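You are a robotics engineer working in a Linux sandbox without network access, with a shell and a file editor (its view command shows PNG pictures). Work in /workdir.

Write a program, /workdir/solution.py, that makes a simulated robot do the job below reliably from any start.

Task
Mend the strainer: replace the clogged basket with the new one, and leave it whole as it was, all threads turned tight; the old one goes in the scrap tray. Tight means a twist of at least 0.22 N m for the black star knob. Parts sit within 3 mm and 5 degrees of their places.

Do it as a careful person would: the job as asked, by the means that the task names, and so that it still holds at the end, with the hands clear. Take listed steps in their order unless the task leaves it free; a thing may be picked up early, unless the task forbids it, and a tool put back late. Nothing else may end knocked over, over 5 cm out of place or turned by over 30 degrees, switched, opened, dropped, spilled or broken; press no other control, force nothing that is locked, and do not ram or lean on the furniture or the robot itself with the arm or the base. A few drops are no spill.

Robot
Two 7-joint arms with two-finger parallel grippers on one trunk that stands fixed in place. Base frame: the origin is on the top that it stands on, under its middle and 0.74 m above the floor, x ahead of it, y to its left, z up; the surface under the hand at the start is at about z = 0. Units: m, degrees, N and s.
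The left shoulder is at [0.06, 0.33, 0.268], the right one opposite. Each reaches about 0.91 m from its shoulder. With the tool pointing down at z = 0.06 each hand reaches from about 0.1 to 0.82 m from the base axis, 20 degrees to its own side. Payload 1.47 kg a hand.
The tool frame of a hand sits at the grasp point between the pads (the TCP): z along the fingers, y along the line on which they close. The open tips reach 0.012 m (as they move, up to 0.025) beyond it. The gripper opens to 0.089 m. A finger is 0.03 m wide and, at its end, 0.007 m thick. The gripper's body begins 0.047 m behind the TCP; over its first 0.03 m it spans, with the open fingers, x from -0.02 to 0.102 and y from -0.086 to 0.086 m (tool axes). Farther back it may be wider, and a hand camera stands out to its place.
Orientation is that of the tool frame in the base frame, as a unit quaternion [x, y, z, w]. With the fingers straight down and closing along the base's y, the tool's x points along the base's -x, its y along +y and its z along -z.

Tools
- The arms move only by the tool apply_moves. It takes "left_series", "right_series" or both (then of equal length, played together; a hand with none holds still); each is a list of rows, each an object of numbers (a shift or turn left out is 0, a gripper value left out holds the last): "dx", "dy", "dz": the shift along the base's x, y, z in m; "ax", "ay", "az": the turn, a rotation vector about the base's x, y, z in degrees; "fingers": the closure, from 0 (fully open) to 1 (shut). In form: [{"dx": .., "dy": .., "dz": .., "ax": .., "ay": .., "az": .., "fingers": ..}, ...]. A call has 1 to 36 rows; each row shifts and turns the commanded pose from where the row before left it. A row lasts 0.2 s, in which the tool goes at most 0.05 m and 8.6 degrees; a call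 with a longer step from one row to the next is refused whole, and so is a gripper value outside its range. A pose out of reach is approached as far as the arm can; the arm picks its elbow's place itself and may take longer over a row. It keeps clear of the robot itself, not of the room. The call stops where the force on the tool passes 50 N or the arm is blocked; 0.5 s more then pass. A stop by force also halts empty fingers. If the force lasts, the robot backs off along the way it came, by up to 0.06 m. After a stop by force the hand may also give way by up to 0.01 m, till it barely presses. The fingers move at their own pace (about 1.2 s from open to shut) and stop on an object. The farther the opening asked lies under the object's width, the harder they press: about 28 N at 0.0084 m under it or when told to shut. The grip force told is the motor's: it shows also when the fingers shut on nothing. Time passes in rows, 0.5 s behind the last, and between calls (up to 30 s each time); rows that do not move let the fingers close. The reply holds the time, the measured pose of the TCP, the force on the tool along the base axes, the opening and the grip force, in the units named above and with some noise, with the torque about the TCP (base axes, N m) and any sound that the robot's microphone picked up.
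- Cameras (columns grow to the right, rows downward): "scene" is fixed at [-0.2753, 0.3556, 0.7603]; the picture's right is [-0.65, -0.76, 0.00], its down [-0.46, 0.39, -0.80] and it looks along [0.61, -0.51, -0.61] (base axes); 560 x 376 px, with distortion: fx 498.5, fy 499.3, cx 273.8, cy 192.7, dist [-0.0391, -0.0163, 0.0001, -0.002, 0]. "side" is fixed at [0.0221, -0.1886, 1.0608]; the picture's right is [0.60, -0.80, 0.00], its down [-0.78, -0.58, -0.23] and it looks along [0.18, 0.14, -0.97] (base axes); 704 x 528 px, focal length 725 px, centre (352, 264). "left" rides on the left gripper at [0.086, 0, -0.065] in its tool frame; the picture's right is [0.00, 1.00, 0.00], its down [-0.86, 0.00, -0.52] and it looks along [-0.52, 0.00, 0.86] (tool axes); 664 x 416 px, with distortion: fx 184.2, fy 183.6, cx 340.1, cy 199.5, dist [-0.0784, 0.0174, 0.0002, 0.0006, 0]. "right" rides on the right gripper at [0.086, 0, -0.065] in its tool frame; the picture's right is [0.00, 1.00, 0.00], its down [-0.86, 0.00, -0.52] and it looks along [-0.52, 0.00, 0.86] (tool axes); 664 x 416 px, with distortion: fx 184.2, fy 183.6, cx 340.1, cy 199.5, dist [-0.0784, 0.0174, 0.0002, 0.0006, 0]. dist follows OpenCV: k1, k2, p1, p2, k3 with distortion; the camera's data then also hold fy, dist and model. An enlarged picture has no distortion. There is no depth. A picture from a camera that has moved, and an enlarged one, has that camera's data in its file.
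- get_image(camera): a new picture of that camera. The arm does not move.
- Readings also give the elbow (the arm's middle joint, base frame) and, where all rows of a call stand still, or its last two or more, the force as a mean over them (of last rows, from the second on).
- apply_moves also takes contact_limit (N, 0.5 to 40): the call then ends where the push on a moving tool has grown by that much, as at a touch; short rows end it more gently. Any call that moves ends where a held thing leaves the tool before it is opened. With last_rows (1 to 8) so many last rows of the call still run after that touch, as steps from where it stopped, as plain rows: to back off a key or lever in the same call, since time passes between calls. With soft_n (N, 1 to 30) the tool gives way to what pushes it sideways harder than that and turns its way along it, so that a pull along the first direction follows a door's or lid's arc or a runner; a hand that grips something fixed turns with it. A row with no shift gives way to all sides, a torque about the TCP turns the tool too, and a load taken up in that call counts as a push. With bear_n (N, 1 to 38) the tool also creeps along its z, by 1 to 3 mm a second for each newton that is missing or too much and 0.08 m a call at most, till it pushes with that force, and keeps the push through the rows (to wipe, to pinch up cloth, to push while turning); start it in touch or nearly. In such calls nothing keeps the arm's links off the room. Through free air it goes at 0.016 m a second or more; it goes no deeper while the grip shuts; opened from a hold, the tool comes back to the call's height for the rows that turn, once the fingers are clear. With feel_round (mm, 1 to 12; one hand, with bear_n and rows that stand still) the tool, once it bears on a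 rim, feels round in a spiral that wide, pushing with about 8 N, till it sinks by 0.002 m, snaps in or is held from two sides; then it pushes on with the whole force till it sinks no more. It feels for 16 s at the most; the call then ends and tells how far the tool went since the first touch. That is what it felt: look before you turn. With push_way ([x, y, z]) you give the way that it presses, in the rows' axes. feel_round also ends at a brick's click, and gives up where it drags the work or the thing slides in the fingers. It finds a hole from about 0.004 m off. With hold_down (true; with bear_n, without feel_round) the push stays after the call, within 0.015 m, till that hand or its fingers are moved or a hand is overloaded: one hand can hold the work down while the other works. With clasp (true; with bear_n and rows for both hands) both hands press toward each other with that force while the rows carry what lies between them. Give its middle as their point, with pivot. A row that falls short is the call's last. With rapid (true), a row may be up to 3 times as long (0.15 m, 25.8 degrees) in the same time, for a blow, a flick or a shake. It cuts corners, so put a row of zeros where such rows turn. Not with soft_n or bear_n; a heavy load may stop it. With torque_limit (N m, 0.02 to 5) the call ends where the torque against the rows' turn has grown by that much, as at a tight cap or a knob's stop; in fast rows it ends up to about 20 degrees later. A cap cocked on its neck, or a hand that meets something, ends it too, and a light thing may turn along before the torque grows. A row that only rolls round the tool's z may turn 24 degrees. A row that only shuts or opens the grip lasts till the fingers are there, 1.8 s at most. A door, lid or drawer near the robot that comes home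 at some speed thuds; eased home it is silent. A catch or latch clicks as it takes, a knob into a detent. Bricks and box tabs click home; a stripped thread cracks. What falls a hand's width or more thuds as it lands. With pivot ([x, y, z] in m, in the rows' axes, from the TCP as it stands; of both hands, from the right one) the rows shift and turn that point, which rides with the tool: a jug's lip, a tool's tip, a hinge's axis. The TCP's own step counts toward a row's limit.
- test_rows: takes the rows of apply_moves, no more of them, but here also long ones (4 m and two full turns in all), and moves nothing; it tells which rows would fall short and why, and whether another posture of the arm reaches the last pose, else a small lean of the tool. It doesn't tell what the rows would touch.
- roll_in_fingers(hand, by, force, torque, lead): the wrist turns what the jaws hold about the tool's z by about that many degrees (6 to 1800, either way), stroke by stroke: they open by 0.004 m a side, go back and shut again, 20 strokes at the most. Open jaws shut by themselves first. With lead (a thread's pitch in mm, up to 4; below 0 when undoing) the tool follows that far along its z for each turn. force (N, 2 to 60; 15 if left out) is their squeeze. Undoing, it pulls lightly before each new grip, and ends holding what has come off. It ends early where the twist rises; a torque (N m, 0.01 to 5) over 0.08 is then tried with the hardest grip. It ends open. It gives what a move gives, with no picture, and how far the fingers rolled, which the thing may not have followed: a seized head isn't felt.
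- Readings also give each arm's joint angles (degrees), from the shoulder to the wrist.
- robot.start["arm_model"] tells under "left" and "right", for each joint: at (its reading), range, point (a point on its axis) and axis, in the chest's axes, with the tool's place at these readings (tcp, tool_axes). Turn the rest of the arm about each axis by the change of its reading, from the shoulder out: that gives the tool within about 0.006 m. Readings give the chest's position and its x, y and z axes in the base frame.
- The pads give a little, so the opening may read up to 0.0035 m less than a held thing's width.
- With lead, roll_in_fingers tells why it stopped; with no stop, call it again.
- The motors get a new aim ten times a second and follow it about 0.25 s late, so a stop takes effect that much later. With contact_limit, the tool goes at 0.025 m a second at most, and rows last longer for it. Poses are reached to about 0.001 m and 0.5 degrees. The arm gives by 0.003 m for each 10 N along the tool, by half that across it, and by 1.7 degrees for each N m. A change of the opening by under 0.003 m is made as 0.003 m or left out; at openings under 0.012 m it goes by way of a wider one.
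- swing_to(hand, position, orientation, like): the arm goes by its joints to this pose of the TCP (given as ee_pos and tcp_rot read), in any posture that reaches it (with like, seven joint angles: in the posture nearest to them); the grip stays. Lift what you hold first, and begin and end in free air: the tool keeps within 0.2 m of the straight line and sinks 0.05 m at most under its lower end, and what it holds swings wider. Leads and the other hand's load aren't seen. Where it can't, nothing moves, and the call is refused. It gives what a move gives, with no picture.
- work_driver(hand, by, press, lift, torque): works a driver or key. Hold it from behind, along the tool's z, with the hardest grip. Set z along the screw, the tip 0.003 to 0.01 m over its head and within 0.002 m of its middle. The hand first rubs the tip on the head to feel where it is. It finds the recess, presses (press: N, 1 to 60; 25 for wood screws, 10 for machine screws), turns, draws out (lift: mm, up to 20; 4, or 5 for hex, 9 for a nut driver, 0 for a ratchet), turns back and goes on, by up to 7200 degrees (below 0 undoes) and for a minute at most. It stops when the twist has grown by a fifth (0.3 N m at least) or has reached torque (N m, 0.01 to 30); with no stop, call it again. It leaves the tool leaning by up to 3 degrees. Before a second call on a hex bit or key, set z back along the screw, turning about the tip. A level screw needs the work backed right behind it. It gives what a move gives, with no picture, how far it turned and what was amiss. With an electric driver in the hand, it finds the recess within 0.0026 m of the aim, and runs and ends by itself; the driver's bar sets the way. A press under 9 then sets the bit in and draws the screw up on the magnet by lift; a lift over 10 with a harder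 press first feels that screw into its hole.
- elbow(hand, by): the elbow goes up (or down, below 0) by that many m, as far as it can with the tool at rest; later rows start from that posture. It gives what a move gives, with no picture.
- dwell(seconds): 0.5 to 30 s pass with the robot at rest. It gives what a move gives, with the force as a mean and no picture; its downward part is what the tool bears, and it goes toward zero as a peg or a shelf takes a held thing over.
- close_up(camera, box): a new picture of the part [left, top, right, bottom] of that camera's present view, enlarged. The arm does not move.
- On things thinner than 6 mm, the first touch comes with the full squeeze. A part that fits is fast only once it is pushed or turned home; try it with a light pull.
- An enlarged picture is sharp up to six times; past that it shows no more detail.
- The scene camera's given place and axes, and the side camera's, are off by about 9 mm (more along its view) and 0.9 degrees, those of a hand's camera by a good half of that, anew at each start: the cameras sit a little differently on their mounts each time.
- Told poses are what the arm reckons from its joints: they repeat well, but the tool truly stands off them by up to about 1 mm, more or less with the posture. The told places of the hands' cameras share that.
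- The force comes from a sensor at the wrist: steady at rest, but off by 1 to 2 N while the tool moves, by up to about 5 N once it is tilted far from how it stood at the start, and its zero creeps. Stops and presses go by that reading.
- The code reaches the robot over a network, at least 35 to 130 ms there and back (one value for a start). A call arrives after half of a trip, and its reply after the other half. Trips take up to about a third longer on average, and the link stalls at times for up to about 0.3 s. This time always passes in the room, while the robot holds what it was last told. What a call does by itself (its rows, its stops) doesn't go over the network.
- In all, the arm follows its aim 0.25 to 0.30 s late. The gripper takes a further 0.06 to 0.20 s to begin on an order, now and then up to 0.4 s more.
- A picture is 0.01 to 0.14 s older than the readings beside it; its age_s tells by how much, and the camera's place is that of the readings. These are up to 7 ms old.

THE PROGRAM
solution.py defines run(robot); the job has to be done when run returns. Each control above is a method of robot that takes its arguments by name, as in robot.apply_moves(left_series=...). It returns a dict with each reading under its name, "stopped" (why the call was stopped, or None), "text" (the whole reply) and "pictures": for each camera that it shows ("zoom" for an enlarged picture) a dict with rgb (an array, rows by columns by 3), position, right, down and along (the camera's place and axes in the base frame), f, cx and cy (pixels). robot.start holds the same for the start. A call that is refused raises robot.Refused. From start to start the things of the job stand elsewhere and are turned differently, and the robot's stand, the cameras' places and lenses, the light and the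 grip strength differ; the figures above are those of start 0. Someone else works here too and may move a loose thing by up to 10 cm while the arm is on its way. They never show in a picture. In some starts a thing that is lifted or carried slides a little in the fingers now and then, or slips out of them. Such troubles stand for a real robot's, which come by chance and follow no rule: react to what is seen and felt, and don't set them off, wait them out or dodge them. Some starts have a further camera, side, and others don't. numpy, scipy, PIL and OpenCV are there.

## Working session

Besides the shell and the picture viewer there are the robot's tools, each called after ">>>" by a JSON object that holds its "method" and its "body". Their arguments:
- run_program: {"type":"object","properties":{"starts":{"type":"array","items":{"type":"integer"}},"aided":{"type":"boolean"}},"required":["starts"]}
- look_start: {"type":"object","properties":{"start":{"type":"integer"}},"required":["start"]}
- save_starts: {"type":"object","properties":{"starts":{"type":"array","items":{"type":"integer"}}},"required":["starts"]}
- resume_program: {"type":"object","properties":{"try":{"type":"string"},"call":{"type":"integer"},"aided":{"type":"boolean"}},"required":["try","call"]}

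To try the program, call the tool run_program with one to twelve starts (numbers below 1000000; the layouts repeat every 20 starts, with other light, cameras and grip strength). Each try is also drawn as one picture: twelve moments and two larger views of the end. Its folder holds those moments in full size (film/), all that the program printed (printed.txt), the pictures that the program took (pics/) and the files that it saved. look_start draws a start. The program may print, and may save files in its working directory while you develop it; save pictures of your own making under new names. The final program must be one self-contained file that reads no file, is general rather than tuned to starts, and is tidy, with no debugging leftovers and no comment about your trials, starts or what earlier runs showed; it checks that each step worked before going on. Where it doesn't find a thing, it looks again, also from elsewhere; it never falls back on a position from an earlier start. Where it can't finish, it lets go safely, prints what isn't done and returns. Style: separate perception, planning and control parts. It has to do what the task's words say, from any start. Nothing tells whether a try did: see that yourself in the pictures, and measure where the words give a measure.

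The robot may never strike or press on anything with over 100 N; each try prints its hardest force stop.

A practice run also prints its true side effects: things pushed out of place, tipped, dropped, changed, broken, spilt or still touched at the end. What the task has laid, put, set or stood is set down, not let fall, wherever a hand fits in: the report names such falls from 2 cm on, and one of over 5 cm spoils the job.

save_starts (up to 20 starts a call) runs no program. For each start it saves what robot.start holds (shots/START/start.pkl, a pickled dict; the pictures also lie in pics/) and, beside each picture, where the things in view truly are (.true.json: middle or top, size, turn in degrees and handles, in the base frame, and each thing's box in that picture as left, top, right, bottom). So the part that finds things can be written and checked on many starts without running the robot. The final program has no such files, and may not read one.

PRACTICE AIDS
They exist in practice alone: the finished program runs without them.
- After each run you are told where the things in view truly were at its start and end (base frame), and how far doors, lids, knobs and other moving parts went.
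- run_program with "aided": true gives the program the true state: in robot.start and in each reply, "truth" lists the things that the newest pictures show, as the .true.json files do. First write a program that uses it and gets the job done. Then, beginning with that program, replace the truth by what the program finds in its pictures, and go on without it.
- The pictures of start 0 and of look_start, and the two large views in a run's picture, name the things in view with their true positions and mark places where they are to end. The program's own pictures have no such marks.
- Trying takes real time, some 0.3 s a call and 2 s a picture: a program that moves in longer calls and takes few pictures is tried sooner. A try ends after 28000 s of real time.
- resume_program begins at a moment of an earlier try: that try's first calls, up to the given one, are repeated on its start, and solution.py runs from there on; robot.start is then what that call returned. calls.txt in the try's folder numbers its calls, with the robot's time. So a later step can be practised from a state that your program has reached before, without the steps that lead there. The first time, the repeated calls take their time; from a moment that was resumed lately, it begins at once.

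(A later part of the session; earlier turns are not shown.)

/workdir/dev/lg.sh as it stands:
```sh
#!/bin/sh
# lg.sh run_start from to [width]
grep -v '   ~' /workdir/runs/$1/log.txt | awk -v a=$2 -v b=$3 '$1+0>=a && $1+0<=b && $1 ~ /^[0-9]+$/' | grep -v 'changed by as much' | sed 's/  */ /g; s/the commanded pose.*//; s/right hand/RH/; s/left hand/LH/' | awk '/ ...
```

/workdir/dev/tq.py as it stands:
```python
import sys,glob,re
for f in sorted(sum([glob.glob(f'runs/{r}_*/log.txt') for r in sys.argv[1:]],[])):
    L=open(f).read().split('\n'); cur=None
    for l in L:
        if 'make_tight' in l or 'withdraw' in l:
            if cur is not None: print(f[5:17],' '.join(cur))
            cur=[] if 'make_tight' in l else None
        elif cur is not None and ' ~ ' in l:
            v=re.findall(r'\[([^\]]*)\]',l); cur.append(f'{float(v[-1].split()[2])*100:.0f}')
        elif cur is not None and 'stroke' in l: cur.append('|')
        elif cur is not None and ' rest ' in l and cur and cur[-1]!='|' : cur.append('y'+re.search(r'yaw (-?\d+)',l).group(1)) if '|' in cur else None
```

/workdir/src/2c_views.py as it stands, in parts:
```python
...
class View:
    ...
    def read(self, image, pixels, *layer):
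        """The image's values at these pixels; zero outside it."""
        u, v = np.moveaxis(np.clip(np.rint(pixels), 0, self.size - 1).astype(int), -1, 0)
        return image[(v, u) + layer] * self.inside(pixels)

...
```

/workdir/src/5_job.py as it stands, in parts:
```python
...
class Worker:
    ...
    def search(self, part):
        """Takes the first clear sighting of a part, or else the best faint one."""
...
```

>>> {"method": "run_program", "body": {"starts": [561,580,581,582,584,585,588,589,590,591,596,599], "aided": true}}

```text
start 561: the program ran to its end; ended at 1061 s after 665 calls; force stops 0; side effects: none; picture: runs/029_start561/film.png
truly, at the start (base frame, m): new basket middle [0.151, -0.197, 0.036], turned 54.0 degrees; bell cover middle [0.26, -0.15, 0.098], turned -90.0 degrees; yellow clamp bar middle [0.26, -0.15, 0.158], turned -90.0 degrees; black star knob middle [0.26, -0.086, 0.175], turned -90.0 degrees; black star knob middle [0.26, -0.214, 0.175], turned -90.0 degrees; scrap tray top [0.28, -0.49, 0.004], turned -90.0 degrees; leaflet middle [0.513, -0.054, 0.133], turned -92.0 degrees; scrap tray middle [0.28, -0.49, 0.02], turned -90.0 degrees
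truly, at the end (base frame, m): new basket middle [0.26, -0.15, 0.066], turned -127.0 degrees; bell cover middle [0.26, -0.15, 0.098], turned -90.0 degrees; yellow clamp bar middle [0.26, -0.15, 0.158], turned -90.0 degrees; black star knob middle [0.26, -0.086, 0.175], turned 120.0 degrees; black star knob middle [0.26, -0.214, 0.175], turned 62.0 degrees; clogged basket middle [0.292, -0.506, 0.04], turned 134.0 degrees; scrap tray top [0.28, -0.49, 0.004], turned -90.0 degrees
The strainer is mended, and the clogged basket is in the scrap tray.

start 580: the program ran to its end; ended at 1447 s after 1046 calls; force stops 0; side effects: none; picture: runs/029_start580/film.png
truly, at the start (base frame, m): new basket middle [0.293, 0.031, 0.036], turned 72.0 degrees; bell cover middle [0.148, 0.007, 0.098], turned -45.0 degrees; yellow clamp bar middle [0.148, 0.007, 0.158], turned -45.0 degrees; black star knob middle [0.103, 0.052, 0.175], turned -45.0 degrees; black star knob middle [0.194, -0.038, 0.175], turned -45.0 degrees; scrap tray top [0.403, -0.219, 0.004], turned -45.0 degrees; leaflet middle [0.417, 0.198, 0.133], turned -63.0 degrees
truly, at the end (base frame, m): new basket middle [0.149, 0.007, 0.066], turned 82.0 degrees; bell cover middle [0.148, 0.007, 0.098], turned -45.0 degrees; yellow clamp bar middle [0.149, 0.008, 0.158], turned -45.0 degrees; black star knob middle [0.103, 0.052, 0.175], turned -70.0 degrees; black star knob middle [0.194, -0.038, 0.175], turned 161.0 degrees; clogged basket middle [0.404, -0.22, 0.04], turned -45.0 degrees; scrap tray top [0.403, -0.219, 0.004], turned -45.0 degrees; scrap tray middle [0.403, -0.219, 0.02], turned -45.0 degrees
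The strainer is mended, and the clogged basket is in the scrap tray.

start 581: the program ran to its end; ended at 1129 s after 706 calls; force stops 0; side effects: none; picture: runs/029_start581/film.png
truly, at the start (base frame, m): new basket middle [0.151, -0.197, 0.036], turned 54.0 degrees; bell cover middle [0.26, -0.15, 0.098], turned -90.0 degrees; yellow clamp bar middle [0.26, -0.15, 0.158], turned -90.0 degrees; black star knob middle [0.26, -0.086, 0.175], turned -90.0 degrees; black star knob middle [0.26, -0.214, 0.175], turned -90.0 degrees; scrap tray top [0.28, -0.49, 0.004], turned -90.0 degrees; leaflet middle [0.513, -0.054, 0.133], turned -92.0 degrees; scrap tray middle [0.28, -0.49, 0.02], turned -90.0 degrees
truly, at the end (base frame, m): new basket middle [0.261, -0.15, 0.066], turned -126.0 degrees; bell cover middle [0.26, -0.15, 0.098], turned -90.0 degrees; yellow clamp bar middle [0.26, -0.149, 0.158], turned -90.0 degrees; black star knob middle [0.26, -0.086, 0.175], turned 119.0 degrees; black star knob middle [0.26, -0.214, 0.175], turned 6.0 degrees; clogged basket middle [0.29, -0.503, 0.04], turned 135.0 degrees; scrap tray top [0.28, -0.49, 0.004], turned -90.0 degrees
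The strainer is mended, and the clogged basket is in the scrap tray.

start 582: the program ran to its end; ended at 940 s after 586 calls; force stops 0; side effects: none; picture: runs/029_start582/film.png
truly, at the start (base frame, m): new basket middle [0.218, -0.002, 0.036], turned -47.0 degrees; bell cover middle [0.31, -0.1, 0.098], turned -90.0 degrees; yellow clamp bar middle [0.31, -0.1, 0.158], turned -90.0 degrees; black star knob middle [0.31, -0.036, 0.175], turned -90.0 degrees; black star knob middle [0.31, -0.164, 0.175], turned -90.0 degrees; scrap tray top [0.33, -0.44, 0.004], turned -90.0 degrees
truly, at the end (base frame, m): new basket middle [0.309, -0.099, 0.066], turned -119.0 degrees; bell cover middle [0.31, -0.1, 0.098], turned -90.0 degrees; yellow clamp bar middle [0.311, -0.1, 0.158], turned -90.0 degrees; black star knob middle [0.31, -0.036, 0.175], turned 119.0 degrees; black star knob middle [0.31, -0.164, 0.175], turned 121.0 degrees; clogged basket middle [0.33, -0.44, 0.04], turned -90.0 degrees; scrap tray top [0.33, -0.44, 0.004], turned -90.0 degrees; scrap tray middle [0.33, -0.44, 0.02], turned -90.0 degrees; leaflet middle [0.583, -0.138, 0.133], turned -82.0 degrees
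The strainer is mended, and the clogged basket is in the scrap tray.

start 584: the program ran to its end; ended at 854 s after 552 calls; force stops 0; side effects: none; picture: runs/029_start584/film.png
truly, at the start (base frame, m): new basket middle [0.502, 0.174, 0.036], turned 94.0 degrees; bell cover middle [0.5, -0.01, 0.098], turned 180.0 degrees; yellow clamp bar middle [0.5, -0.01, 0.158], turned 180.0 degrees; black star knob middle [0.564, -0.01, 0.175], turned -180.0 degrees; black star knob middle [0.436, -0.01, 0.175], turned -180.0 degrees; scrap tray top [0.16, -0.03, 0.004], turned 180.0 degrees; leaflet middle [0.514, -0.257, 0.076], turned 161.0 degrees
truly, at the end (base frame, m): new basket middle [0.501, -0.01, 0.066], turned 109.0 degrees; bell cover middle [0.501, -0.01, 0.098], turned -180.0 degrees; yellow clamp bar middle [0.5, -0.009, 0.158], turned -180.0 degrees; black star knob middle [0.564, -0.01, 0.175], turned 35.0 degrees; black star knob middle [0.436, -0.01, 0.175], turned 40.0 degrees; clogged basket middle [0.16, -0.03, 0.04], turned 165.0 degrees; scrap tray top [0.16, -0.03, 0.004], turned -180.0 degrees; leaflet middle [0.514, -0.257, 0.076], turned 161.0 degrees
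The strainer is mended, and the clogged basket is in the scrap tray.

start 585: the program ran to its end; ended at 914 s after 547 calls; force stops 0; side effects: none; picture: runs/029_start585/film.png
truly, at the start (base frame, m): new basket middle [0.244, 0.096, 0.036], turned 46.0 degrees; bell cover middle [0.361, 0.205, 0.098], turned -135.0 degrees; yellow clamp bar middle [0.361, 0.205, 0.158], turned -135.0 degrees; black star knob middle [0.406, 0.25, 0.175], turned -135.0 degrees; black star knob middle [0.315, 0.16, 0.175], turned -135.0 degrees; scrap tray top [0.134, -0.05, 0.004], turned -135.0 degrees; leaflet middle [0.563, 0.019, 0.133], turned -127.0 degrees; red-plugged valve body middle [0.399, 0.506, 0.027], turned -122.0 degrees
truly, at the end (base frame, m): new basket middle [0.361, 0.204, 0.066], turned 60.0 degrees; bell cover middle [0.363, 0.204, 0.098], turned -134.0 degrees; yellow clamp bar middle [0.36, 0.204, 0.158], turned -135.0 degrees; black star knob middle [0.406, 0.25, 0.175], turned -162.0 degrees; black star knob middle [0.315, 0.16, 0.175], turned -161.0 degrees; clogged basket middle [0.134, -0.049, 0.04], turned -134.0 degrees; scrap tray top [0.134, -0.05, 0.004], turned -135.0 degrees
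The strainer is mended, and the clogged basket is in the scrap tray.

start 588: the program ran to its end; ended at 878 s after 572 calls; force stops 0; side effects: none; picture: runs/029_start588/film.png
truly, at the start (base frame, m): new basket middle [0.314, -0.295, 0.036], turned 113.0 degrees; bell cover middle [0.31, -0.1, 0.098], turned -90.0 degrees; yellow clamp bar middle [0.31, -0.1, 0.158], turned -90.0 degrees; black star knob middle [0.31, -0.036, 0.175], turned -90.0 degrees; black star knob middle [0.31, -0.164, 0.175], turned -90.0 degrees; scrap tray top [0.33, -0.44, 0.004], turned -90.0 degrees; scrap tray middle [0.33, -0.44, 0.02], turned -90.0 degrees; leaflet middle [0.572, -0.043, 0.133], turned -101.0 degrees
truly, at the end (base frame, m): new basket middle [0.31, -0.1, 0.066], turned 144.0 degrees; bell cover middle [0.309, -0.1, 0.098], turned -90.0 degrees; yellow clamp bar middle [0.31, -0.101, 0.158], turned -90.0 degrees; black star knob middle [0.31, -0.036, 0.175], turned 121.0 degrees; black star knob middle [0.31, -0.164, 0.175], turned 122.0 degrees; clogged basket middle [0.331, -0.426, 0.04], turned -30.0 degrees; scrap tray top [0.33, -0.44, 0.004], turned -90.0 degrees
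The strainer is mended, and the clogged basket is in the scrap tray.

start 589: the program ran to its end; ended at 1086 s after 705 calls; force stops 0; side effects: none; picture: runs/029_start589/film.png
truly, at the start (base frame, m): new basket middle [0.004, -0.223, 0.036], turned 40.0 degrees; bell cover middle [0.21, -0.1, 0.098], turned -90.0 degrees; yellow clamp bar middle [0.21, -0.1, 0.158], turned -90.0 degrees; black star knob middle [0.21, -0.036, 0.175], turned -90.0 degrees; black star knob middle [0.21, -0.164, 0.175], turned -90.0 degrees; scrap tray top [0.26, -0.338, 0.004], turned -23.0 degrees; leaflet middle [0.535, -0.109, 0.133], turned -100.0 degrees; scrap tray middle [0.26, -0.338, 0.02], turned -23.0 degrees
truly, at the end (base frame, m): new basket middle [0.21, -0.1, 0.066], turned 28.0 degrees; bell cover middle [0.21, -0.1, 0.098], turned -90.0 degrees; yellow clamp bar middle [0.21, -0.1, 0.158], turned -90.0 degrees; black star knob middle [0.21, -0.036, 0.175], turned 121.0 degrees; black star knob middle [0.21, -0.164, 0.175], turned 4.0 degrees; clogged basket middle [0.298, -0.328, 0.04], turned -45.0 degrees; scrap tray top [0.26, -0.338, 0.004], turned -23.0 degrees
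The strainer is mended, and the clogged basket is in the scrap tray.

start 590: the program ran to its end; ended at 921 s after 586 calls; force stops 0; side effects: none; picture: runs/029_start590/film.png
truly, at the start (base frame, m): new basket middle [0.483, -0.104, 0.036], turned 118.0 degrees; bell cover middle [0.5, 0.01, 0.098], turned 0.0 degrees; yellow clamp bar middle [0.5, 0.01, 0.158], turned 0.0 degrees; black star knob middle [0.436, 0.01, 0.175], turned 0.0 degrees; black star knob middle [0.564, 0.01, 0.175], turned 0.0 degrees; scrap tray top [0.701, 0.071, 0.004], turned -139.0 degrees; leaflet middle [0.551, 0.355, 0.133], turned -2.0 degrees
truly, at the end (base frame, m): new basket middle [0.501, 0.011, 0.066], turned 119.0 degrees; bell cover middle [0.501, 0.011, 0.098], turned 0.0 degrees; yellow clamp bar middle [0.5, 0.01, 0.158], turned 1.0 degrees; black star knob middle [0.436, 0.01, 0.175], turned -149.0 degrees; black star knob middle [0.564, 0.01, 0.175], turned -150.0 degrees; clogged basket middle [0.694, 0.079, 0.04], turned 0.0 degrees; scrap tray top [0.701, 0.071, 0.004], turned -139.0 degrees; leaflet middle [0.551, 0.355, 0.133], turned -2.0 degrees
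The strainer is mended, and the clogged basket is in the scrap tray.

start 591: the program ran to its end; ended at 1044 s after 638 calls; force stops 0; side effects: none; picture: runs/029_start591/film.png
truly, at the start (base frame, m): new basket middle [0.665, -0.04, 0.036], turned 168.0 degrees; bell cover middle [0.5, -0.01, 0.098], turned 180.0 degrees; yellow clamp bar middle [0.5, -0.01, 0.158], turned 180.0 degrees; black star knob middle [0.564, -0.01, 0.175], turned -180.0 degrees; black star knob middle [0.436, -0.01, 0.175], turned -180.0 degrees; scrap tray top [0.16, -0.03, 0.004], turned 180.0 degrees; leaflet middle [0.634, -0.212, 0.133], turned -179.0 degrees
truly, at the end (base frame, m): new basket middle [0.5, -0.01, 0.066], turned -162.0 degrees; bell cover middle [0.499, -0.01, 0.098], turned 180.0 degrees; yellow clamp bar middle [0.5, -0.01, 0.158], turned 0.0 degrees; black star knob middle [0.564, -0.01, 0.175], turned -26.0 degrees; black star knob middle [0.436, -0.01, 0.175], turned -22.0 degrees; clogged basket middle [0.16, -0.033, 0.04], turned 75.0 degrees; scrap tray top [0.16, -0.03, 0.004], turned -180.0 degrees
The strainer is mended, and the clogged basket is in the scrap tray.

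start 596: the program ran to its end; ended at 927 s after 570 calls; force stops 0; side effects: none; picture: runs/029_start596/film.png
truly, at the start (base frame, m): new basket middle [0.355, -0.307, 0.036], turned -128.0 degrees; bell cover middle [0.31, -0.1, 0.098], turned -90.0 degrees; yellow clamp bar middle [0.31, -0.1, 0.158], turned -90.0 degrees; black star knob middle [0.31, -0.036, 0.175], turned -90.0 degrees; black star knob middle [0.31, -0.164, 0.175], turned -90.0 degrees; scrap tray top [0.33, -0.44, 0.004], turned -90.0 degrees; leaflet middle [0.545, 0.016, 0.133], turned -102.0 degrees; scrap tray middle [0.33, -0.44, 0.02], turned -90.0 degrees
truly, at the end (base frame, m): new basket middle [0.309, -0.1, 0.066], turned -127.0 degrees; bell cover middle [0.31, -0.1, 0.098], turned -90.0 degrees; yellow clamp bar middle [0.31, -0.1, 0.158], turned -89.0 degrees; black star knob middle [0.31, -0.036, 0.175], turned 122.0 degrees; black star knob middle [0.31, -0.164, 0.175], turned 122.0 degrees; clogged basket middle [0.331, -0.44, 0.04], turned -91.0 degrees; scrap tray top [0.33, -0.44, 0.004], turned -90.0 degrees; scrap tray middle [0.33, -0.44, 0.02], turned -90.0 degrees
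The strainer is mended, and the clogged basket is in the scrap tray.

start 599: the program ran to its end; ended at 900 s after 551 calls; force stops 0; side effects: none; picture: runs/029_start599/film.png
truly, at the start (base frame, m): new basket middle [0.301, -0.028, 0.036], turned -168.0 degrees; bell cover middle [0.361, 0.205, 0.098], turned -135.0 degrees; yellow clamp bar middle [0.361, 0.205, 0.158], turned -135.0 degrees; black star knob middle [0.406, 0.25, 0.175], turned -135.0 degrees; black star knob middle [0.315, 0.16, 0.175], turned -135.0 degrees; scrap tray top [0.134, -0.05, 0.004], turned -135.0 degrees; scrap tray middle [0.134, -0.05, 0.02], turned -135.0 degrees
truly, at the end (base frame, m): new basket middle [0.361, 0.205, 0.066], turned -168.0 degrees; bell cover middle [0.361, 0.206, 0.098], turned -135.0 degrees; yellow clamp bar middle [0.361, 0.205, 0.158], turned -135.0 degrees; black star knob middle [0.406, 0.25, 0.175], turned 78.0 degrees; black star knob middle [0.315, 0.16, 0.175], turned 81.0 degrees; clogged basket middle [0.134, -0.049, 0.04], turned -105.0 degrees; scrap tray top [0.134, -0.05, 0.004], turned -135.0 degrees
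The strainer is mended, and the clogged basket is in the scrap tray.
```

```bash
cd /workdir; for d in runs/029_*; do echo "== $d"; grep '!!\|REFUSED\|spiral' $d/log.txt | sed 's/  */ /g' | cut -c1-110 | head -20; done; python3 dev/tq.py 029 | tail -30
```

```text
== runs/029_start561
== runs/029_start580
 468 712.3 spiral [ 0.193 -0.0389 0.2019]
 515 808.5 !! Lost the second knob was not where it should be
 557 874.2 !! Setback the second knob would not go down into its place
 576 895.1 !! Lost the second knob was not where it should be
 802 1100.8 !! Lost the second knob was not where it should be
== runs/029_start581
== runs/029_start582
 310 514.9 spiral [ 0.3064 -0.0992 0.1002]
== runs/029_start584
== runs/029_start585
 300 501.1 spiral [0.3608 0.2034 0.0932]
 352 590.6 spiral [0.3633 0.2044 0.1253]
== runs/029_start588
== runs/029_start589
== runs/029_start590
 5 7.4 REFUSED swing_to it found no way there; nothing moved
== runs/029_start591
 396 636.9 !! Lost the clamp bar was not where it should be
== runs/029_start596
== runs/029_start599
029_start561 | 5 20 30 23 18 7 4 34 41 56 y62
029_start561 | 12 16 20 49 49 y60
029_start580 | 13 14 30 31 25 19 19 4 21 46 58 y161
029_start580 | 10 35 37 30 22 16 6 37 63 y110
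029_start581 | 12 19 39 30 52 y66
029_start581 | 9 36 49 41 y60
029_start582 | 2 7 25 23 8 19 3 -5 34 30 12 27 53 58 y61
029_start582 | 12 17 28 20 9 21 12 -1 15 43 44 71 y120
029_start584 | 17 14 14 54 69 y101
029_start584 | 11 14 31 22 17 66 39 y95
029_start585 | 41 43 39 y78
029_start585 | 13 16 15 27 54 47 y78
029_start588 | 18 23 42 57 y63
029_start588 | 5 2 20 21 45 31 42 y62
029_start589 | 7 9 28 26 22 21 4 4 4 54 51 y4
029_start589 | 12 13 11 36 30 62 y1
029_start590 | 24 25 36 27 25 8 1 -1 41 75 y32
029_start590 | 11 10 14 33 30 7 7 5 23 27 49 47 y31
029_start591 | 16 17 34 31 30 0 21 8 34 47 48 y154
029_start591 | 15 26 32 40 24 23 12 9 41 47 y157
029_start596 | 10 3 27 30 13 19 11 1 40 43 62 y123
029_start596 | 11 13 21 26 34 23 22 12 4 23 40 63 y122
029_start599 | 13 20 42 36 18 22 -2 16 46 53 y80
029_start599 | 28 25 9 1 48 57 y77
```

```bash
cd /workdir && dev/lg.sh 029_start580 440 830 170 | grep -v ' cand \| grips ' | head -150
```

```text
 444 669.6 at right [0.1491 0.0071 0.2111] yaw 135 lean -0 cost 0.0 j 22 10 62 e -0
 445 669.6 rest bar 0.85 [0.1487 0.0072 0.1521] yaw 135 tilt 0 err [-0.3 -0.8 0.1] ttilt 0
 445 669.6 put_on first knob
 445 669.6 fetch first knob StudGoal
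 449 674.9 at right [ 0.3177 -0.0771 0.0684] yaw 119 lean 0 cost 0.4 j 9 1 32 e -0
 450 674.9 rest knob 0.73 [ 0.318 -0.0772 0.0001] yaw 118 tilt 0 err [ 0. -0.2 0.1] ttilt 0
 454 678.2 at right [ 0.3179 -0.0774 0.0677] yaw 119 lean 0 cost 0.4 j 9 1 32 e -0
 455 681.0 felt False dz 1.0 [-0.4 -0.7 0.4]
 456 681.0 rest knob 0.67 [ 0.318 -0.0772 0.0001] yaw 119 tilt 0 err [ 0. -0.2 0.1] ttilt 0
 457 682.5 gap 0.0352
 457 682.5 set_down StudGoal
 461 688.8 at right [ 0.1938 -0.0373 0.23 ] yaw -165 lean 0 cost 2.3 j 7 4 66 e -0
 462 688.8 held knob 0.52 moved [ 0.1 -0.8 -0.2] lean 0.0 err [-0. -0. -0.6] ttilt 0
 466 692.3 at right [ 0.1937 -0.0379 0.2306] yaw -165 lean 0 cost 2.3 j 7 4 66 e -0
 467 694.5 felt True dz 10.9 [-0.1 -2. -0.1]
 468 712.3 spiral [ 0.193 -0.0389 0.2019]
 468 712.3 run_down first knob
 497 791.0 . apply_moves stopped in row 3 (RH): the torque grew by the amount asked; 
 497 791.0 let_go first knob
 500 794.0 at right [ 0.1942 -0.0382 0.2324] yaw 163 lean -0 cost 0.0 j 10 5 66 e -0
 501 794.0 rest knob 0.68 [ 0.1937 -0.0388 0.164 ] yaw -175 tilt 0 err [-0.3 -0.8 0. ] ttilt 0
 501 794.0 put_on second knob
 501 794.0 fetch second knob StudGoal
 505 799.1 at right [0.2041 0.1467 0.0695] yaw -179 lean 0 cost 3.4 j 16 -8 40 e -0
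 506 799.1 rest knob 0.66 [0.2035 0.147 0. ] yaw 61 tilt 0 err [-0.5 -0. 0. ] ttilt 0
 510 802.4 at right [0.2036 0.1471 0.0685] yaw -179 lean -0 cost 3.4 j 16 -8 40 e -0
 511 805.2 felt False dz 0.8 [ 0. -0.5 0.5]
 512 805.2 rest knob 0.59 [0.2037 0.147 0.0001] yaw 61 tilt 0 err [-0.3 -0. 0.1] ttilt 0
 513 807.0 gap 0.034
 513 807.0 set_down StudGoal
 515 808.5 . apply_moves stopped in row 6 (RH): the held thing left the tool; 
 515 808.5 !! Lost the second knob was not where it should be
 520 813.7 search second knob
 523 818.6 at right [0.2036 0.1473 0.3002] yaw 73 lean 0 cost 0.0 j 14 -1 76 e -0
 524 818.6 new [[0.148, 0.167], [0.365, -0.145]] truth [([0.149, 0.168, 0.011], 180), ([0.194, -0.038, 0.175], 0)]
 527 826.5 at right [0.1874 0.1272 0.3003] yaw 10 lean -0 cost 1.5 j 15 0 75 e -0
 532 833.0 at right [0.187 0.1275 0.2997] yaw 150 lean 0 cost 2.0 j 16 0 75 e 0
 533 833.0 identify knob 3s 0.56 [0.1494 0.1672 0.0219] yaw -171 tilt 180 err [ 0.4 -0.8 -0.1] ttilt 180
 533 833.0 fetch second knob StudGoal
 537 845.0 at right [0.1498 0.1657 0.1482] yaw -51 lean -15 cost 12.3 j 10 17 40 e 0
 538 845.0 rest knob 0.58 [0.1495 0.1674 0.0219] yaw -171 tilt 180 err [ 0.5 -0.6 -0.1] ttilt 180
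 542 848.3 at right [0.1511 0.1669 0.1488] yaw -51 lean -15 cost 12.3 j 10 17 40 e 0
 543 854.9 felt False dz -0.1 [ 0.4 -0.5 0.3]
 544 854.9 rest knob 0.43 [0.1494 0.1672 0.0219] yaw -170 tilt 180 err [ 0.4 -0.8 -0.1] ttilt 180
 545 856.5 gap 0.034
 545 856.5 set_down StudGoal
 545 856.5 at right [0.1513 0.1664 0.0289] yaw -51 lean -15 NONE j 11 21 22 e 0
 545 856.5 set_down TableGoal
 550 868.1 at right [ 0.3446 -0.0753 0.0763] yaw 135 lean 60 cost 5.3 j -23 56 84 e 0
 551 868.1 held knob 0.39 moved [-2.8 -0.2 1.8] lean 165.2 err [-0.6 0.6 -2.5] ttilt 105
 555 871.6 at right [ 0.3444 -0.0756 0.0755] yaw 135 lean 60 cost 4.7 j -23 56 84 e 0
 556 874.2 felt True dz 20.0 [-0.2 -0.1 0.5]
 557 874.2 held knob 0.31 moved [ 0.6 0. -0.5] lean 165.1 err [-0.8 0.5 -1.8] ttilt 106
 557 874.2 !! Setback the second knob would not go down into its place
 560 877.6 set_down StudGoal
 560 877.6 at right [ 0.3459 -0.0751 0.0961] yaw 135 lean 60 NONE j -22 54 85 e 0
 560 877.6 set_down TableGoal
 564 883.6 at right [ 0.263 -0.2934 0.0548] yaw 90 lean 60 cost 7.2 j -46 51 72 e 0
 565 883.6 held knob 0.34 moved [ 0.3 0. -0.3] lean 165.1 err [-0.2 0.4 -1.8] ttilt 105
 569 887.2 at right [ 0.2621 -0.2927 0.0538] yaw 90 lean 60 cost 7.2 j -50 52 73 e 0
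 570 889.4 felt False dz 1.0 [ 0. -0.6 3.2]
 571 890.5 felt True dz 21.4 [ 0.3 -0.3 1.2]
 571 890.5 let_go second knob
 576 895.1 at right [ 0.2622 -0.2934 0.0814] yaw 90 lean 60 cost 0.0 j -16 45 73 e 0
 576 895.1 !! Lost the second knob was not where it should be
 580 899.1 search second knob
 584 905.2 at right [ 0.3424 -0.2863 0.2994] yaw 13 lean 0 cost 2.0 j 33 24 87 e -3
 585 905.2 new [[0.257, -0.28]] truth [([0.264, -0.281, 0.016], 90), ([0.194, -0.038, 0.175], 0)]
 589 916.1 at right [ 0.3364 -0.2795 0.3 ] yaw -56 lean -0 cost 2.1 j 40 34 96 e -8
 590 916.1 go_home
 594 920.1 at right [ 0.336 -0.2786 0.4199] yaw -56 lean -0 cost 0.0 j 34 28 110 e -5
 599 927.1 at right [ 0.337 -0.2796 0.3003] yaw 84 lean 0 cost 2.1 j -10 -7 81 e -0
 600 927.1 identify knob 5s 0.32 [ 0.2638 -0.292 0.0163] yaw -179 tilt 90 err [-0.3 0. 0.3] ttilt 90
 604 936.8 at right [ 0.342 -0.2854 0.3004] yaw 142 lean -0 cost 2.3 j -22 -15 83 e -1
 605 936.8 new [[0.263, -0.28]] truth [([0.264, -0.281, 0.016], 90), ([0.194, -0.038, 0.175], 0)]
 609 944.0 at right [ 0.3427 -0.2804 0.2994] yaw 149 lean 0 cost 2.3 j -22 -15 82 e -1
 613 949.6 at right [ 0.343 -0.2807 0.3 ] yaw 13 lean 0 cost 2.0 j 2 2 80 e -0
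 618 955.9 at right [ 0.343 -0.2803 0.3001] yaw -121 lean 0 cost 2.3 j 27 18 84 e -2
 619 955.9 identify knob 7s 0.39 [ 0.2638 -0.2922 0.0161] yaw -179 tilt 90 err [-0.5 -0.2 0.1] ttilt 90
 623 966.0 at right [ 0.3424 -0.2871 0.3 ] yaw -118 lean -0 cost 2.3 j 25 17 84 e -2
 624 966.0 new [[0.262, -0.275], [-0.022, 0.157]] truth [([0.264, -0.281, 0.016], 90), ([0.194, -0.038, 0.175], 0)]
   [21 short: the arm would meet the robot's body]
 647 975.9 at right [ 0.1378 -0.003 0.3001] yaw 30 lean 0 cost 5.8 j 37 21 81 e -2
   [23 short: the arm would meet the robot's body]
 675 984.3 at right [-0.2212 0.157 0.2995] yaw 140 lean -0 cost 5.5 j 55 -21 83 e -1
 676 984.3 identify knob 3s 0.00 [-0.022 0.157 0. ] yaw 0 tilt 0 err [-216. 195. -164.] ttilt 0
   [45 short: the arm would meet the other arm]
 721 984.3 at right [-0.2212 0.157 0.2995] yaw 140 lean -0 NONE j 55 -21 83 e -1
 725 997.9 at right [0.148 0.0071 0.3001] yaw 6 lean -0 cost 0.1 j 42 24 82 e -3
 730 1004.4 at right [0.1492 0.0069 0.2999] yaw 145 lean 0 cost 0.6 j 19 9 76 e -0
 731 1004.4 identify knob 2s 0.00 [0.1484 0.0069 0.008 ] yaw 0 tilt 0 err [ -45.6 44.9 -156. ] ttilt 0
 735 1014.4 at right [ 0.403 -0.2202 0.3005] yaw -52 lean -0 cost 0.1 j 18 8 76 e -0
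 740 1020.9 at right [ 0.4031 -0.2193 0.3 ] yaw 88 lean 0 cost 0.1 j -2 -0 76 e -0
 741 1020.9 identify knob 2s 0.00 [ 0.4027 -0.2198 0.0039] yaw 0 tilt 0 err [138.7 61.2 -1.1] ttilt 90
 744 1025.8 at right [ 0.5119 -0.2865 0.2999] yaw 85 lean -0 cost 0.2 j -9 -1 74 e -0
 745 1025.8 new [[0.254, -0.282]] truth [([0.264, -0.281, 0.016], 90), ([0.194, -0.038, 0.175], 0)]
 749 1035.2 at right [ 0.2624 -0.036 0.3009] yaw -24 lean 0 cost 0.2 j 28 13 77 e -1
 750 1035.2 new [[0.261, -0.287]] truth [([0.264, -0.281, 0.016], 90), ([0.194, -0.038, 0.175], 0)]
 754 1046.4 at right [ 0.2622 -0.0367 0.2994] yaw 135 lean -0 cost 0.2 j 4 2 76 e -0
 755 1046.4 new [[0.265, -0.287]] truth [([0.264, -0.281, 0.016], 90), ([0.194, -0.038, 0.175], 0)]
   [12 short: the arm would meet the robot's body]
 771 1054.9 at right [ 0.2913 -0.1269 0.2998] yaw 58 lean -0 cost 8.1 j 7 4 78 e -0
 772 1054.9 new [[0.26, -0.288]] truth [([0.264, -0.281, 0.016], 90), ([0.194, -0.038, 0.175], 0)]
   [9 short: the arm would meet the robot's body]
 785 1067.0 at right [ 0.2917 -0.1659 0.2999] yaw -172 lean -0 cost 8.4 j -18 -12 82 e -1
 786 1067.0 new [[0.266, -0.282]] truth [([0.264, -0.281, 0.016], 90), ([0.194, -0.038, 0.175], 0)]
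 791 1079.4 at right [ 0.3021 -0.4966 0.2996] yaw -126 lean -0 cost 1.6 j 1 1 79 e -0
 792 1079.4 new [[0.276, -0.266]] truth [([0.264, -0.281, 0.016], 90), ([0.194, -0.038, 0.175], 0)]
 796 1090.2 at right [ 0.2627 -0.5366 0.3 ] yaw 35 lean 0 cost 0.2 j -33 -24 86 e -4
 797 1090.2 new [[0.26, -0.268]] truth [([0.264, -0.281, 0.016], 90), ([0.194, -0.038, 0.175], 0)]
 797 1090.2 fetch second knob StudGoal
 801 1100.8 at right [ 0.2629 -0.2746 0.082 ] yaw 92 lean -30 cost 3.4 j 3 -27 58 e -0
 802 1100.8 rest knob 0.24 [ 0.2705 -0.2824 0.0166] yaw -163 tilt 91 err [3.7 9.2 0.3] ttilt 90
 802 1100.8 !! Lost the second knob was not where it should be
 806 1105.0 search second knob
 810 1110.4 at right [ 0.3433 -0.2925 0.2998] yaw 10 lean -1 cost 2.0 j -6 -4 81 e -0
 811 1110.4 new [[0.256, -0.28]] truth [([0.264, -0.281, 0.016], 90), ([0.194, -0.038, 0.175], 0)]
 815 1118.9 at right [ 0.3349 -0.2804 0.2996] yaw -56 lean 0 cost 2.1 j 8 5 81 e -0
 820 1125.5 at right [ 0.3351 -0.28 0.3004] yaw 84 lean -0 cost 2.1 j -18 -12 82 e -1
 821 1125.5 identify knob 5s 0.34 [ 0.2637 -0.292 0.0158] yaw -179 tilt 90 err [-0.4 -0. -0.2] ttilt 90
 825 1134.5 at right [ 0.3443 -0.2924 0.2998] yaw 141 lean 0 cost 2.3 j -30 -21 85 e -3
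 826 1134.5 new [[0.264, -0.281]] truth [([0.264, -0.281, 0.016], 90), ([0.194, -0.038, 0.175], 0)]
 830 1142.0 at right [ 0.3438 -0.2807 0.2996] yaw 149 lean -0 cost 2.3 j -31 -22 86 e -3
```

```bash
cd /workdir && dev/lg.sh 029_start585 285 375 170 | grep -v ' cand \| grips '; dev/lg.sh 029_start590 0 30 170 | head -20
```

```text
 286 472.1 at left [0.2427 0.0962 0.1157] yaw -105 lean -0 cost 0.2 j 16 9 44 e -0
 287 475.5 felt False dz -1.0 [ 0.6 -0.3 0. ]
 288 475.5 rest new basket 0.66 [ 0.2427 0.0955 -0.0002] yaw 1 tilt 0 err [-1.3 -0.5 -0.2] ttilt 0
 289 477.7 gap 0.0461
 289 477.7 set_down SeatGoal
 293 485.1 at left [0.36 0.2045 0.1949] yaw -91 lean -0 cost 0.1 j -2 -1 59 e -0
 294 485.1 held new basket 0.57 moved [-0.9 0.8 -0.1] lean 0.0 err [-1. -0.2 0.1] ttilt 0
 298 488.8 at left [0.3601 0.203 0.1956] yaw -91 lean -0 cost 0.1 j -2 -1 59 e -0
 299 494.2 felt True dz 20.4 [0.6 0.7 0.4]
 300 501.1 . apply_moves stopped in row 2 (LH): it sank and bears again, or is held from two sides; 
 300 501.1 spiral [0.3608 0.2034 0.0932]
 300 501.1 let_go new basket
 303 505.1 at left [0.3609 0.2037 0.1952] yaw -91 lean 0 cost 0.0 j -2 -1 58 e -0
 304 505.1 rest new basket 0.68 [0.3597 0.2036 0.0301] yaw -92 tilt 0 err [-1.3 -0.4 0.1] ttilt 0
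 304 505.1 put_on magnet plug
 304 505.1 fetch magnet plug SeatGoal
 307 512.8 at left [0.3481 0.3886 0.0843] yaw 30 lean -0 cost 0.1 j -2 -1 36 e -0
 308 512.8 rest plug 0.83 [ 0.3482 0.3882 -0.0001] yaw 29 tilt 0 err [-0.8 -0.8 -0.6] ttilt 0
 312 516.5 at left [0.3485 0.3885 0.0847] yaw 30 lean 0 cost 0.1 j -2 -1 36 e -0
 313 519.3 felt False dz -0.3 [ 0.6 -0.4 0.2]
 314 519.3 rest plug 0.66 [ 0.348 0.3883 -0.0001] yaw 29 tilt 0 err [-1. -0.7 -0.6] ttilt 0
 315 521.0 gap 0.0157
 315 521.0 set_down SeatGoal
 318 527.1 at left [0.36 0.204 0.1707] yaw -1 lean -0 cost 0.0 j 14 7 54 e -0
 319 527.1 held plug 0.34 moved [0.2 0.4 0.2] lean -0.2 err [-0.8 -0.4 0.2] ttilt 0
 323 530.7 at left [0.36 0.2042 0.1722] yaw -1 lean -0 cost 0.0 j 14 7 55 e -0
 324 534.0 felt True dz 3.8 [ 0.7 -0.3 0.6]
 324 534.0 let_go magnet plug
 327 537.2 at left [0.3598 0.2045 0.1721] yaw -0 lean -0 cost 0.0 j 14 7 55 e -0
 328 537.2 rest plug 0.76 [0.3599 0.2037 0.088 ] yaw -1 tilt 0 err [-1.1 -0.3 -0.5] ttilt 0
 328 537.2 put_on bell cover
 328 537.2 fetch bell cover SeatGoal
 332 543.9 at left [0.503 0.4291 0.1579] yaw 0 lean 0 cost 0.1 j -6 1 51 e -0
 333 543.9 rest bell 0.72 [0.503 0.4287 0.0001] yaw -0 tilt 0 err [-1. -1.3 0.1] ttilt 0
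 337 547.8 at left [0.5034 0.4287 0.1243] yaw 0 lean -0 cost 0.1 j -6 1 46 e 0
 338 551.0 felt False dz 0.0 [ 0.5 -0.5 0.3]
 339 551.0 rest bell 0.49 [0.503 0.4288 0.0002] yaw -0 tilt 0 err [-1. -1.2 0.2] ttilt 0
 340 553.4 gap 0.0696
 340 553.4 set_down SeatGoal
 344 560.6 at left [0.3604 0.2042 0.2735] yaw -0 lean 0 cost 0.0 j 12 6 73 e -0
 345 560.6 held bell 0.63 moved [-0.3 0.8 -0. ] lean 0.3 err [-1.4 -0.4 0.2] ttilt 0
 349 564.2 at left [0.3611 0.2053 0.2733] yaw -0 lean 0 cost 0.0 j 12 6 73 e -0
 351 573.3 felt True dz 10.0 [ 0.6 -0.5 -2.5]
 352 590.6 spiral [0.3633 0.2044 0.1253]
 353 590.6 held bell 0.57 moved [-0.1 -0.1 5.8] lean 0.2 err [-0.8 -0.1 0.3] ttilt 0
 353 590.6 let_go bell cover
 358 596.3 at left [0.3633 0.2045 0.1895] yaw 1 lean -0 cost 0.0 j 13 7 58 e -0
 359 596.3 rest bell 0.79 [0.3615 0.2039 0.0441] yaw -1 tilt 0 err [-1.5 -0.1 0.1] ttilt 0
 359 596.3 put_on clamp bar
 359 596.3 fetch clamp bar SeatGoal
 363 603.8 at left [0.5718 0.3568 0.0597] yaw 44 lean -0 cost 0.2 j -0 -0 40 e -0
 364 603.8 rest bar 0.92 [ 0.5724 0.3577 -0. ] yaw 44 tilt 0 err [-1.6 -0.3 -0. ] ttilt 0
 367 606.7 at left [0.5724 0.3579 0.0595] yaw 44 lean -0 cost 0.2 j 0 0 40 e -0
 368 609.1 felt False dz -0.1 [ 0.8 -0.6 0.1]
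 369 609.1 rest bar 0.92 [ 0.5725 0.3579 -0.0001] yaw 44 tilt 0 err [-1.5 -0.1 -0.1] ttilt 0
 370 611.0 gap 0.0301
 370 611.0 set_down SeatGoal
 374 618.5 at left [0.3606 0.204 0.2292] yaw 45 lean -0 cost 0.1 j 6 4 65 e -0
 375 618.5 held bar 0.81 moved [-0.2 -0.2 -0. ] lean 0.0 err [-1.2 -0.8 0.1] ttilt 0
 4 7.4 cand strainer 0.8s [(0.23, [0.5, 0.017], 0), (0.11, [0.517, 0.006], 0), (0.11, [0.494, 0.036], 0)]
 4 7.4 cand tray 1.7s [(0.53, [0.704, 0.077], 0), (0.45, [0.693, 0.06], 0), (0.43, [0.693, 0.094], 0)]
 4 7.4 cand new basket 4.6s [(0.41, [0.492, -0.099], 0), (0.38, [0.474, -0.107], 0), (0.28, [0.035, -0.028], 0)]
 4 7.4 main left
 5 7.4 REFUSED swing_to it found no way there; nothing moved
 13 21.2 cand strainer 0.9s [(0.26, [0.5, 0.017], 0), (0.13, [0.494, 0.036], 0), (0.12, [0.513, -0.006], 0)]
 13 21.2 cand tray 1.8s [(0.53, [0.704, 0.077], 0), (0.45, [0.693, 0.06], 0), (0.43, [0.693, 0.094], 0)]
 13 21.2 cand new basket 4.3s [(0.41, [0.474, -0.107], 0), (0.28, [0.035, -0.028], 0), (0.27, [0.039, 0.021], 0)]
 13 21.2 main left
 14 31.7 calibrate
 16 36.8 at left [0.4999 0.0169 0.3002] yaw -146 lean -0 cost 0.2 j 10 -2 78 e 0
 22 43.0 at left [0.4998 0.0171 0.2997] yaw -36 lean -1 cost 0.0 j 3 -1 79 e -0
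 28 49.1 at left [0.5001 0.0165 0.3011] yaw 74 lean 0 cost 0.2 j -5 1 78 e -0
 30 49.1 calib 0.61 [0.5015 0.0098 0. ] yaw 1 tilt 0 [-4.4 -5.2 -1.5] err [ 1.5 -0.2 0. ] ttilt 0
 30 49.1 cand tray 2.5s [(0.69, [0.699, 0.07], 0), (0.57, [0.688, 0.087], 0), (0.4, [0.675, 0.07], 0)]
 30 49.1 cand new basket 6.2s [(0.41, [0.487, -0.103], 0), (0.26, [0.696, 0.28], 0), (0.25, [0.036, -0.028], 0)]
 30 49.1 take_off first knob
 30 49.1 unscrew first knob
```

```bash
cd /workdir && ls runs/029_start585 | head -30; python3 - <<'EOF'
import glob,re,numpy as np
rows=[]
for f in sorted(glob.glob('/workdir/runs/02[1-9]_*/log.txt')):
    L=open(f).read().split('\n')
    first=None; last=None; on=False; sp=False
    for l in L:
        m=re.search(r' rest bell \S+ \[(.*?)\].*err \[(.*?)\]',l)
        if 'put_on bell' in l: on=True
        if 'put_on clamp' in l: break
        if on and 'spiral' in l: sp=True
        if m:
            p=np.array(m.group(1).split(),float); e=np.array(m.group(2).split(),float)/1000
            t=p-e
            if first is None: first=t; fm=p
            if on and p[2]>.03: last=t; lm=p
    if first is not None and last is not None:
        rows.append((round(np.linalg.norm((last-first)[:2])*1000,1),round(np.linalg.norm((lm-fm)[:2])*1000,1),sp,f.split('/')[-2]))
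rows.sort(reverse=True)
for r in rows[:16]: print(r)
print(len(rows))
EOF
```

```text
calls.txt
film
film.png
ground.png
log.txt
pics
printed.txt
solution.py
(np.float64(2.2), np.float64(2.2), True, '029_start585')
(np.float64(2.0), np.float64(2.0), True, '028_start574')
(np.float64(1.4), np.float64(1.8), True, '021_start313')
(np.float64(1.4), np.float64(1.3), False, '026_start554')
(np.float64(1.4), np.float64(1.3), False, '022_start414')
(np.float64(1.4), np.float64(1.0), False, '029_start590')
(np.float64(1.4), np.float64(1.0), False, '028_start566')
(np.float64(1.0), np.float64(1.5), False, '026_start548')
(np.float64(1.0), np.float64(1.3), False, '026_start546')
(np.float64(1.0), np.float64(1.3), False, '021_start307')
(np.float64(1.0), np.float64(1.2), False, '022_start416')
(np.float64(1.0), np.float64(1.2), False, '021_start311')
(np.float64(1.0), np.float64(1.1), False, '021_start319')
(np.float64(1.0), np.float64(1.1), False, '021_start305')
(np.float64(1.0), np.float64(1.0), False, '029_start588')
(np.float64(1.0), np.float64(1.0), False, '026_start543')
69
```

```bash
cd /workdir && for f in runs/02[1-9]_*/log.txt; do grep -v '   ~' $f | grep -B3 -A2 ' spiral ' | grep 'felt\|spiral\|held\|!!' | sed 's/  */ /g' | cut -d' ' -f4- | tr '\n' '|' | sed "s#^#${f:5:12} #" | sed 's/felt True/\n   felt/g' | cut -c1-230; [ -n "$(grep spiral $f)" ] && echo; done | grep -v '^$' | head -120
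```

```text
021_start300 
   felt dz 12.3 [-0.4 0.8 0. ]|. apply_moves stopped in row 2 (left hand): it sank and bears again, or is held from two sides; the commanded pose is now th | |spiral [0.1022 0.0517 0.2013]|
021_start302 
   felt dz 11.1 [-0.1 0.4 -0.8]|spiral [ 0.3111 -0.1634 0.1992]|
021_start305 
   felt dz 23.2 [-0.4 0.1 -1. ]|spiral [0.3592 0.2051 0.0937]|
   felt dz 11.2 [-1.1 1. -0.7]|. apply_moves stopped in row 2 (left hand): it sank and bears again, or is held from two sides; the commanded pose is now th | |spiral [0.3152 0.1599 0.1993]|
021_start312 
   felt dz 12.7 [-2. -1. 0.1]|. apply_moves stopped in row 2 (right hand): it sank and bears again, or is held from two sides; the commanded pose is now t | |spiral [0.5631 0.0098 0.2 ]|
021_start313 
   felt dz 14.3 [ 0.4 0. -1.3]|spiral [0.4995 0.0147 0.1338]|
   felt dz 8.6 [ 0.1 0.6 -1.2]|spiral [0.5009 0.0124 0.1248]|held bell 0.64 moved [-0.6 -0.6 4.5] lean -0.0 err [0.1 1.3 0.4] ttilt 0|
021_start319 
   felt dz 22.7 [ 0.1 0.1 -0.5]|spiral [0.3594 0.2074 0.0941]|
022_start401 
   felt dz 11.2 [-0.6 -0.7 0.9]|spiral [ 0.2594 -0.2134 0.199 ]|
022_start403 
   felt dz 10.9 [-1. -0.3 -0.9]|spiral [ 0.2583 -0.113 0.1992]|
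022_start406 
   felt dz 11.3 [-0.8 0.3 -0.1]|. apply_moves stopped in row 2 (right hand): it sank and bears again, or is held from two sides; the commanded pose is now t | |spiral [ 0.1935 -0.038 0.1996]|
022_start416 
   felt dz 11.9 [-0.2 0.3 -0.7]|spiral [ 0.3088 -0.0359 0.1984]|
025_start526 
   felt dz 12.4 [-0.9 -0.3 0.6]|. apply_moves stopped in row 2 (right hand): it sank and bears again, or is held from two sides; the commanded pose is now t | |spiral [ 0.1924 -0.0387 0.1994]|
025_start530 
   felt dz 11.5 [ 0.3 0.9 -0.1]|spiral [0.4368 0.0111 0.1991]|
025_start531 
   felt dz 11.9 [-0.3 -0.2 0.6]|. apply_moves stopped in row 2 (right hand): it sank and bears again, or is held from two sides; the commanded pose is now t | |spiral [ 0.5642 -0.0096 0.1988]|
026_start543 
   felt dz 10.5 [ 0. -1. -0.6]|. apply_moves stopped in row 2 (right hand): it sank and bears again, or is held from two sides; the commanded pose is now t | |spiral [0.2588 0.0159 0.2001]|
026_start545 
   felt dz 11.4 [-0.9 0.1 -0.1]|. apply_moves stopped in row 2 (left hand): it sank and bears again, or is held from two sides; the commanded pose is now th | |spiral [0.3162 0.1596 0.1995]|
026_start548 
   felt dz 11.2 [ 0.1 0. -0.4]|. apply_moves stopped in row 2 (right hand): it sank and bears again, or is held from two sides; the commanded pose is now t | |spiral [ 0.3104 -0.1644 0.1985]|
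   felt dz 11.3 [-0.1 0.2 -0.3]|spiral [ 0.3105 -0.0369 0.1977]|
028_start572 
   felt dz 11.0 [-0.5 0. 0.7]|spiral [0.4345 0.0094 0.1987]|
028_start574 
   felt dz 7.9 [-0.3 0.1 -1.1]|spiral [ 0.2599 -0.0521 0.1237]|held bell 0.62 moved [0.3 0.1 3.3] lean -0.4 err [-0.8 1.6 0.5] ttilt 1|
028_start575 
   felt dz 11.9 [ 0.1 -0.2 -0.8]|spiral [0.2598 0.0144 0.1994]|
028_start579 
   felt dz 12.0 [-0.7 0.1 0.7]|. apply_moves stopped in row 2 (left hand): it sank and bears again, or is held from two sides; the commanded pose is now th | |spiral [0.3155 0.1608 0.1995]|
029_start580 
   felt dz 10.9 [-0.1 -2. -0.1]|spiral [ 0.193 -0.0389 0.2019]|
029_start582 
   felt dz 9.6 [ 0.1 -0.1 1.3]|. apply_moves stopped in row 2 (right hand): it sank and bears again, or is held from two sides; the commanded pose is now t | |spiral [ 0.3064 -0.0992 0.1002]|held new basket 0.72 moved [0.5 0.1 5.7
029_start585 
   felt dz 20.4 [0.6 0.7 0.4]|. apply_moves stopped in row 2 (left hand): it sank and bears again, or is held from two sides; the commanded pose is now th | |spiral [0.3608 0.2034 0.0932]|
   felt dz 10.0 [ 0.6 -0.5 -2.5]|spiral [0.3633 0.2044 0.1253]|held bell 0.57 moved [-0.1 -0.1 5.8] lean 0.2 err [-0.8 -0.1 0.3] ttilt 0|
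```

```bash
cd /workdir && cat > dev/off.py <<'EOF'
import glob,re,sys,numpy as np
pat=sys.argv[1]
for kind,start,end,zmin in (('new basket','put_on new','put_on magnet',.02),('plug','put_on magnet','put_on bell',.07),('bell','put_on bell','put_on clamp',.03),('bar','put_on clamp','put_on first',.1)):
    rows=[]
    for f in sorted(glob.glob(f'/workdir/runs/{pat}_*/log.txt')):
        L=open(f).read().split('\n')
        first=None; last=None; on=False; sp=False
        for l in L:
            m=re.search(r' rest bell \S+ \[(.*?)\].*err \[(.*?)\]',l)
            if m and first is None: first=np.array(m.group(1).split(),float)-np.array(m.group(2).split(),float)/1000
            m=re.search(f' rest {kind}'+r' \S+ \[(.*?)\].*err \[(.*?)\]',l)
            if start in l: on=True
            if end in l: break
            if on and 'spiral' in l: sp=True
            if m and on:
                p=np.array(m.group(1).split(),float); e=np.array(m.group(2).split(),float)/1000
                if p[2]>zmin: last=p-e
        if first is not None and last is not None:
            rows.append((float(round(np.linalg.norm((last-first)[:2])*1000,1)),sp,f.split('/')[-2]))
    rows.sort(reverse=True)
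    print(kind,len(rows),rows[:6])
EOF
python3 dev/off.py '02[1-9]'
```

```text
new basket 70 [(2.2, True, '021_start319'), (2.0, False, '028_start575'), (2.0, False, '022_start408'), (1.4, True, '029_start582'), (1.4, False, '029_start590'), (1.4, False, '028_start572')]
plug 69 [(2.2, False, '028_start577'), (2.2, False, '025_start529'), (2.2, False, '021_start304'), (2.0, True, '021_start313'), (2.0, False, '025_start531'), (2.0, False, '022_start416')]
bell 69 [(2.2, True, '029_start585'), (2.0, True, '028_start574'), (1.4, True, '021_start313'), (1.4, False, '029_start590'), (1.4, False, '028_start566'), (1.4, False, '026_start554')]
bar 69 [(1.4, False, '029_start585'), (1.4, False, '029_start580'), (1.4, False, '026_start543'), (1.4, False, '026_start541'), (1.4, False, '025_start522'), (1.4, False, '025_start520')]
```

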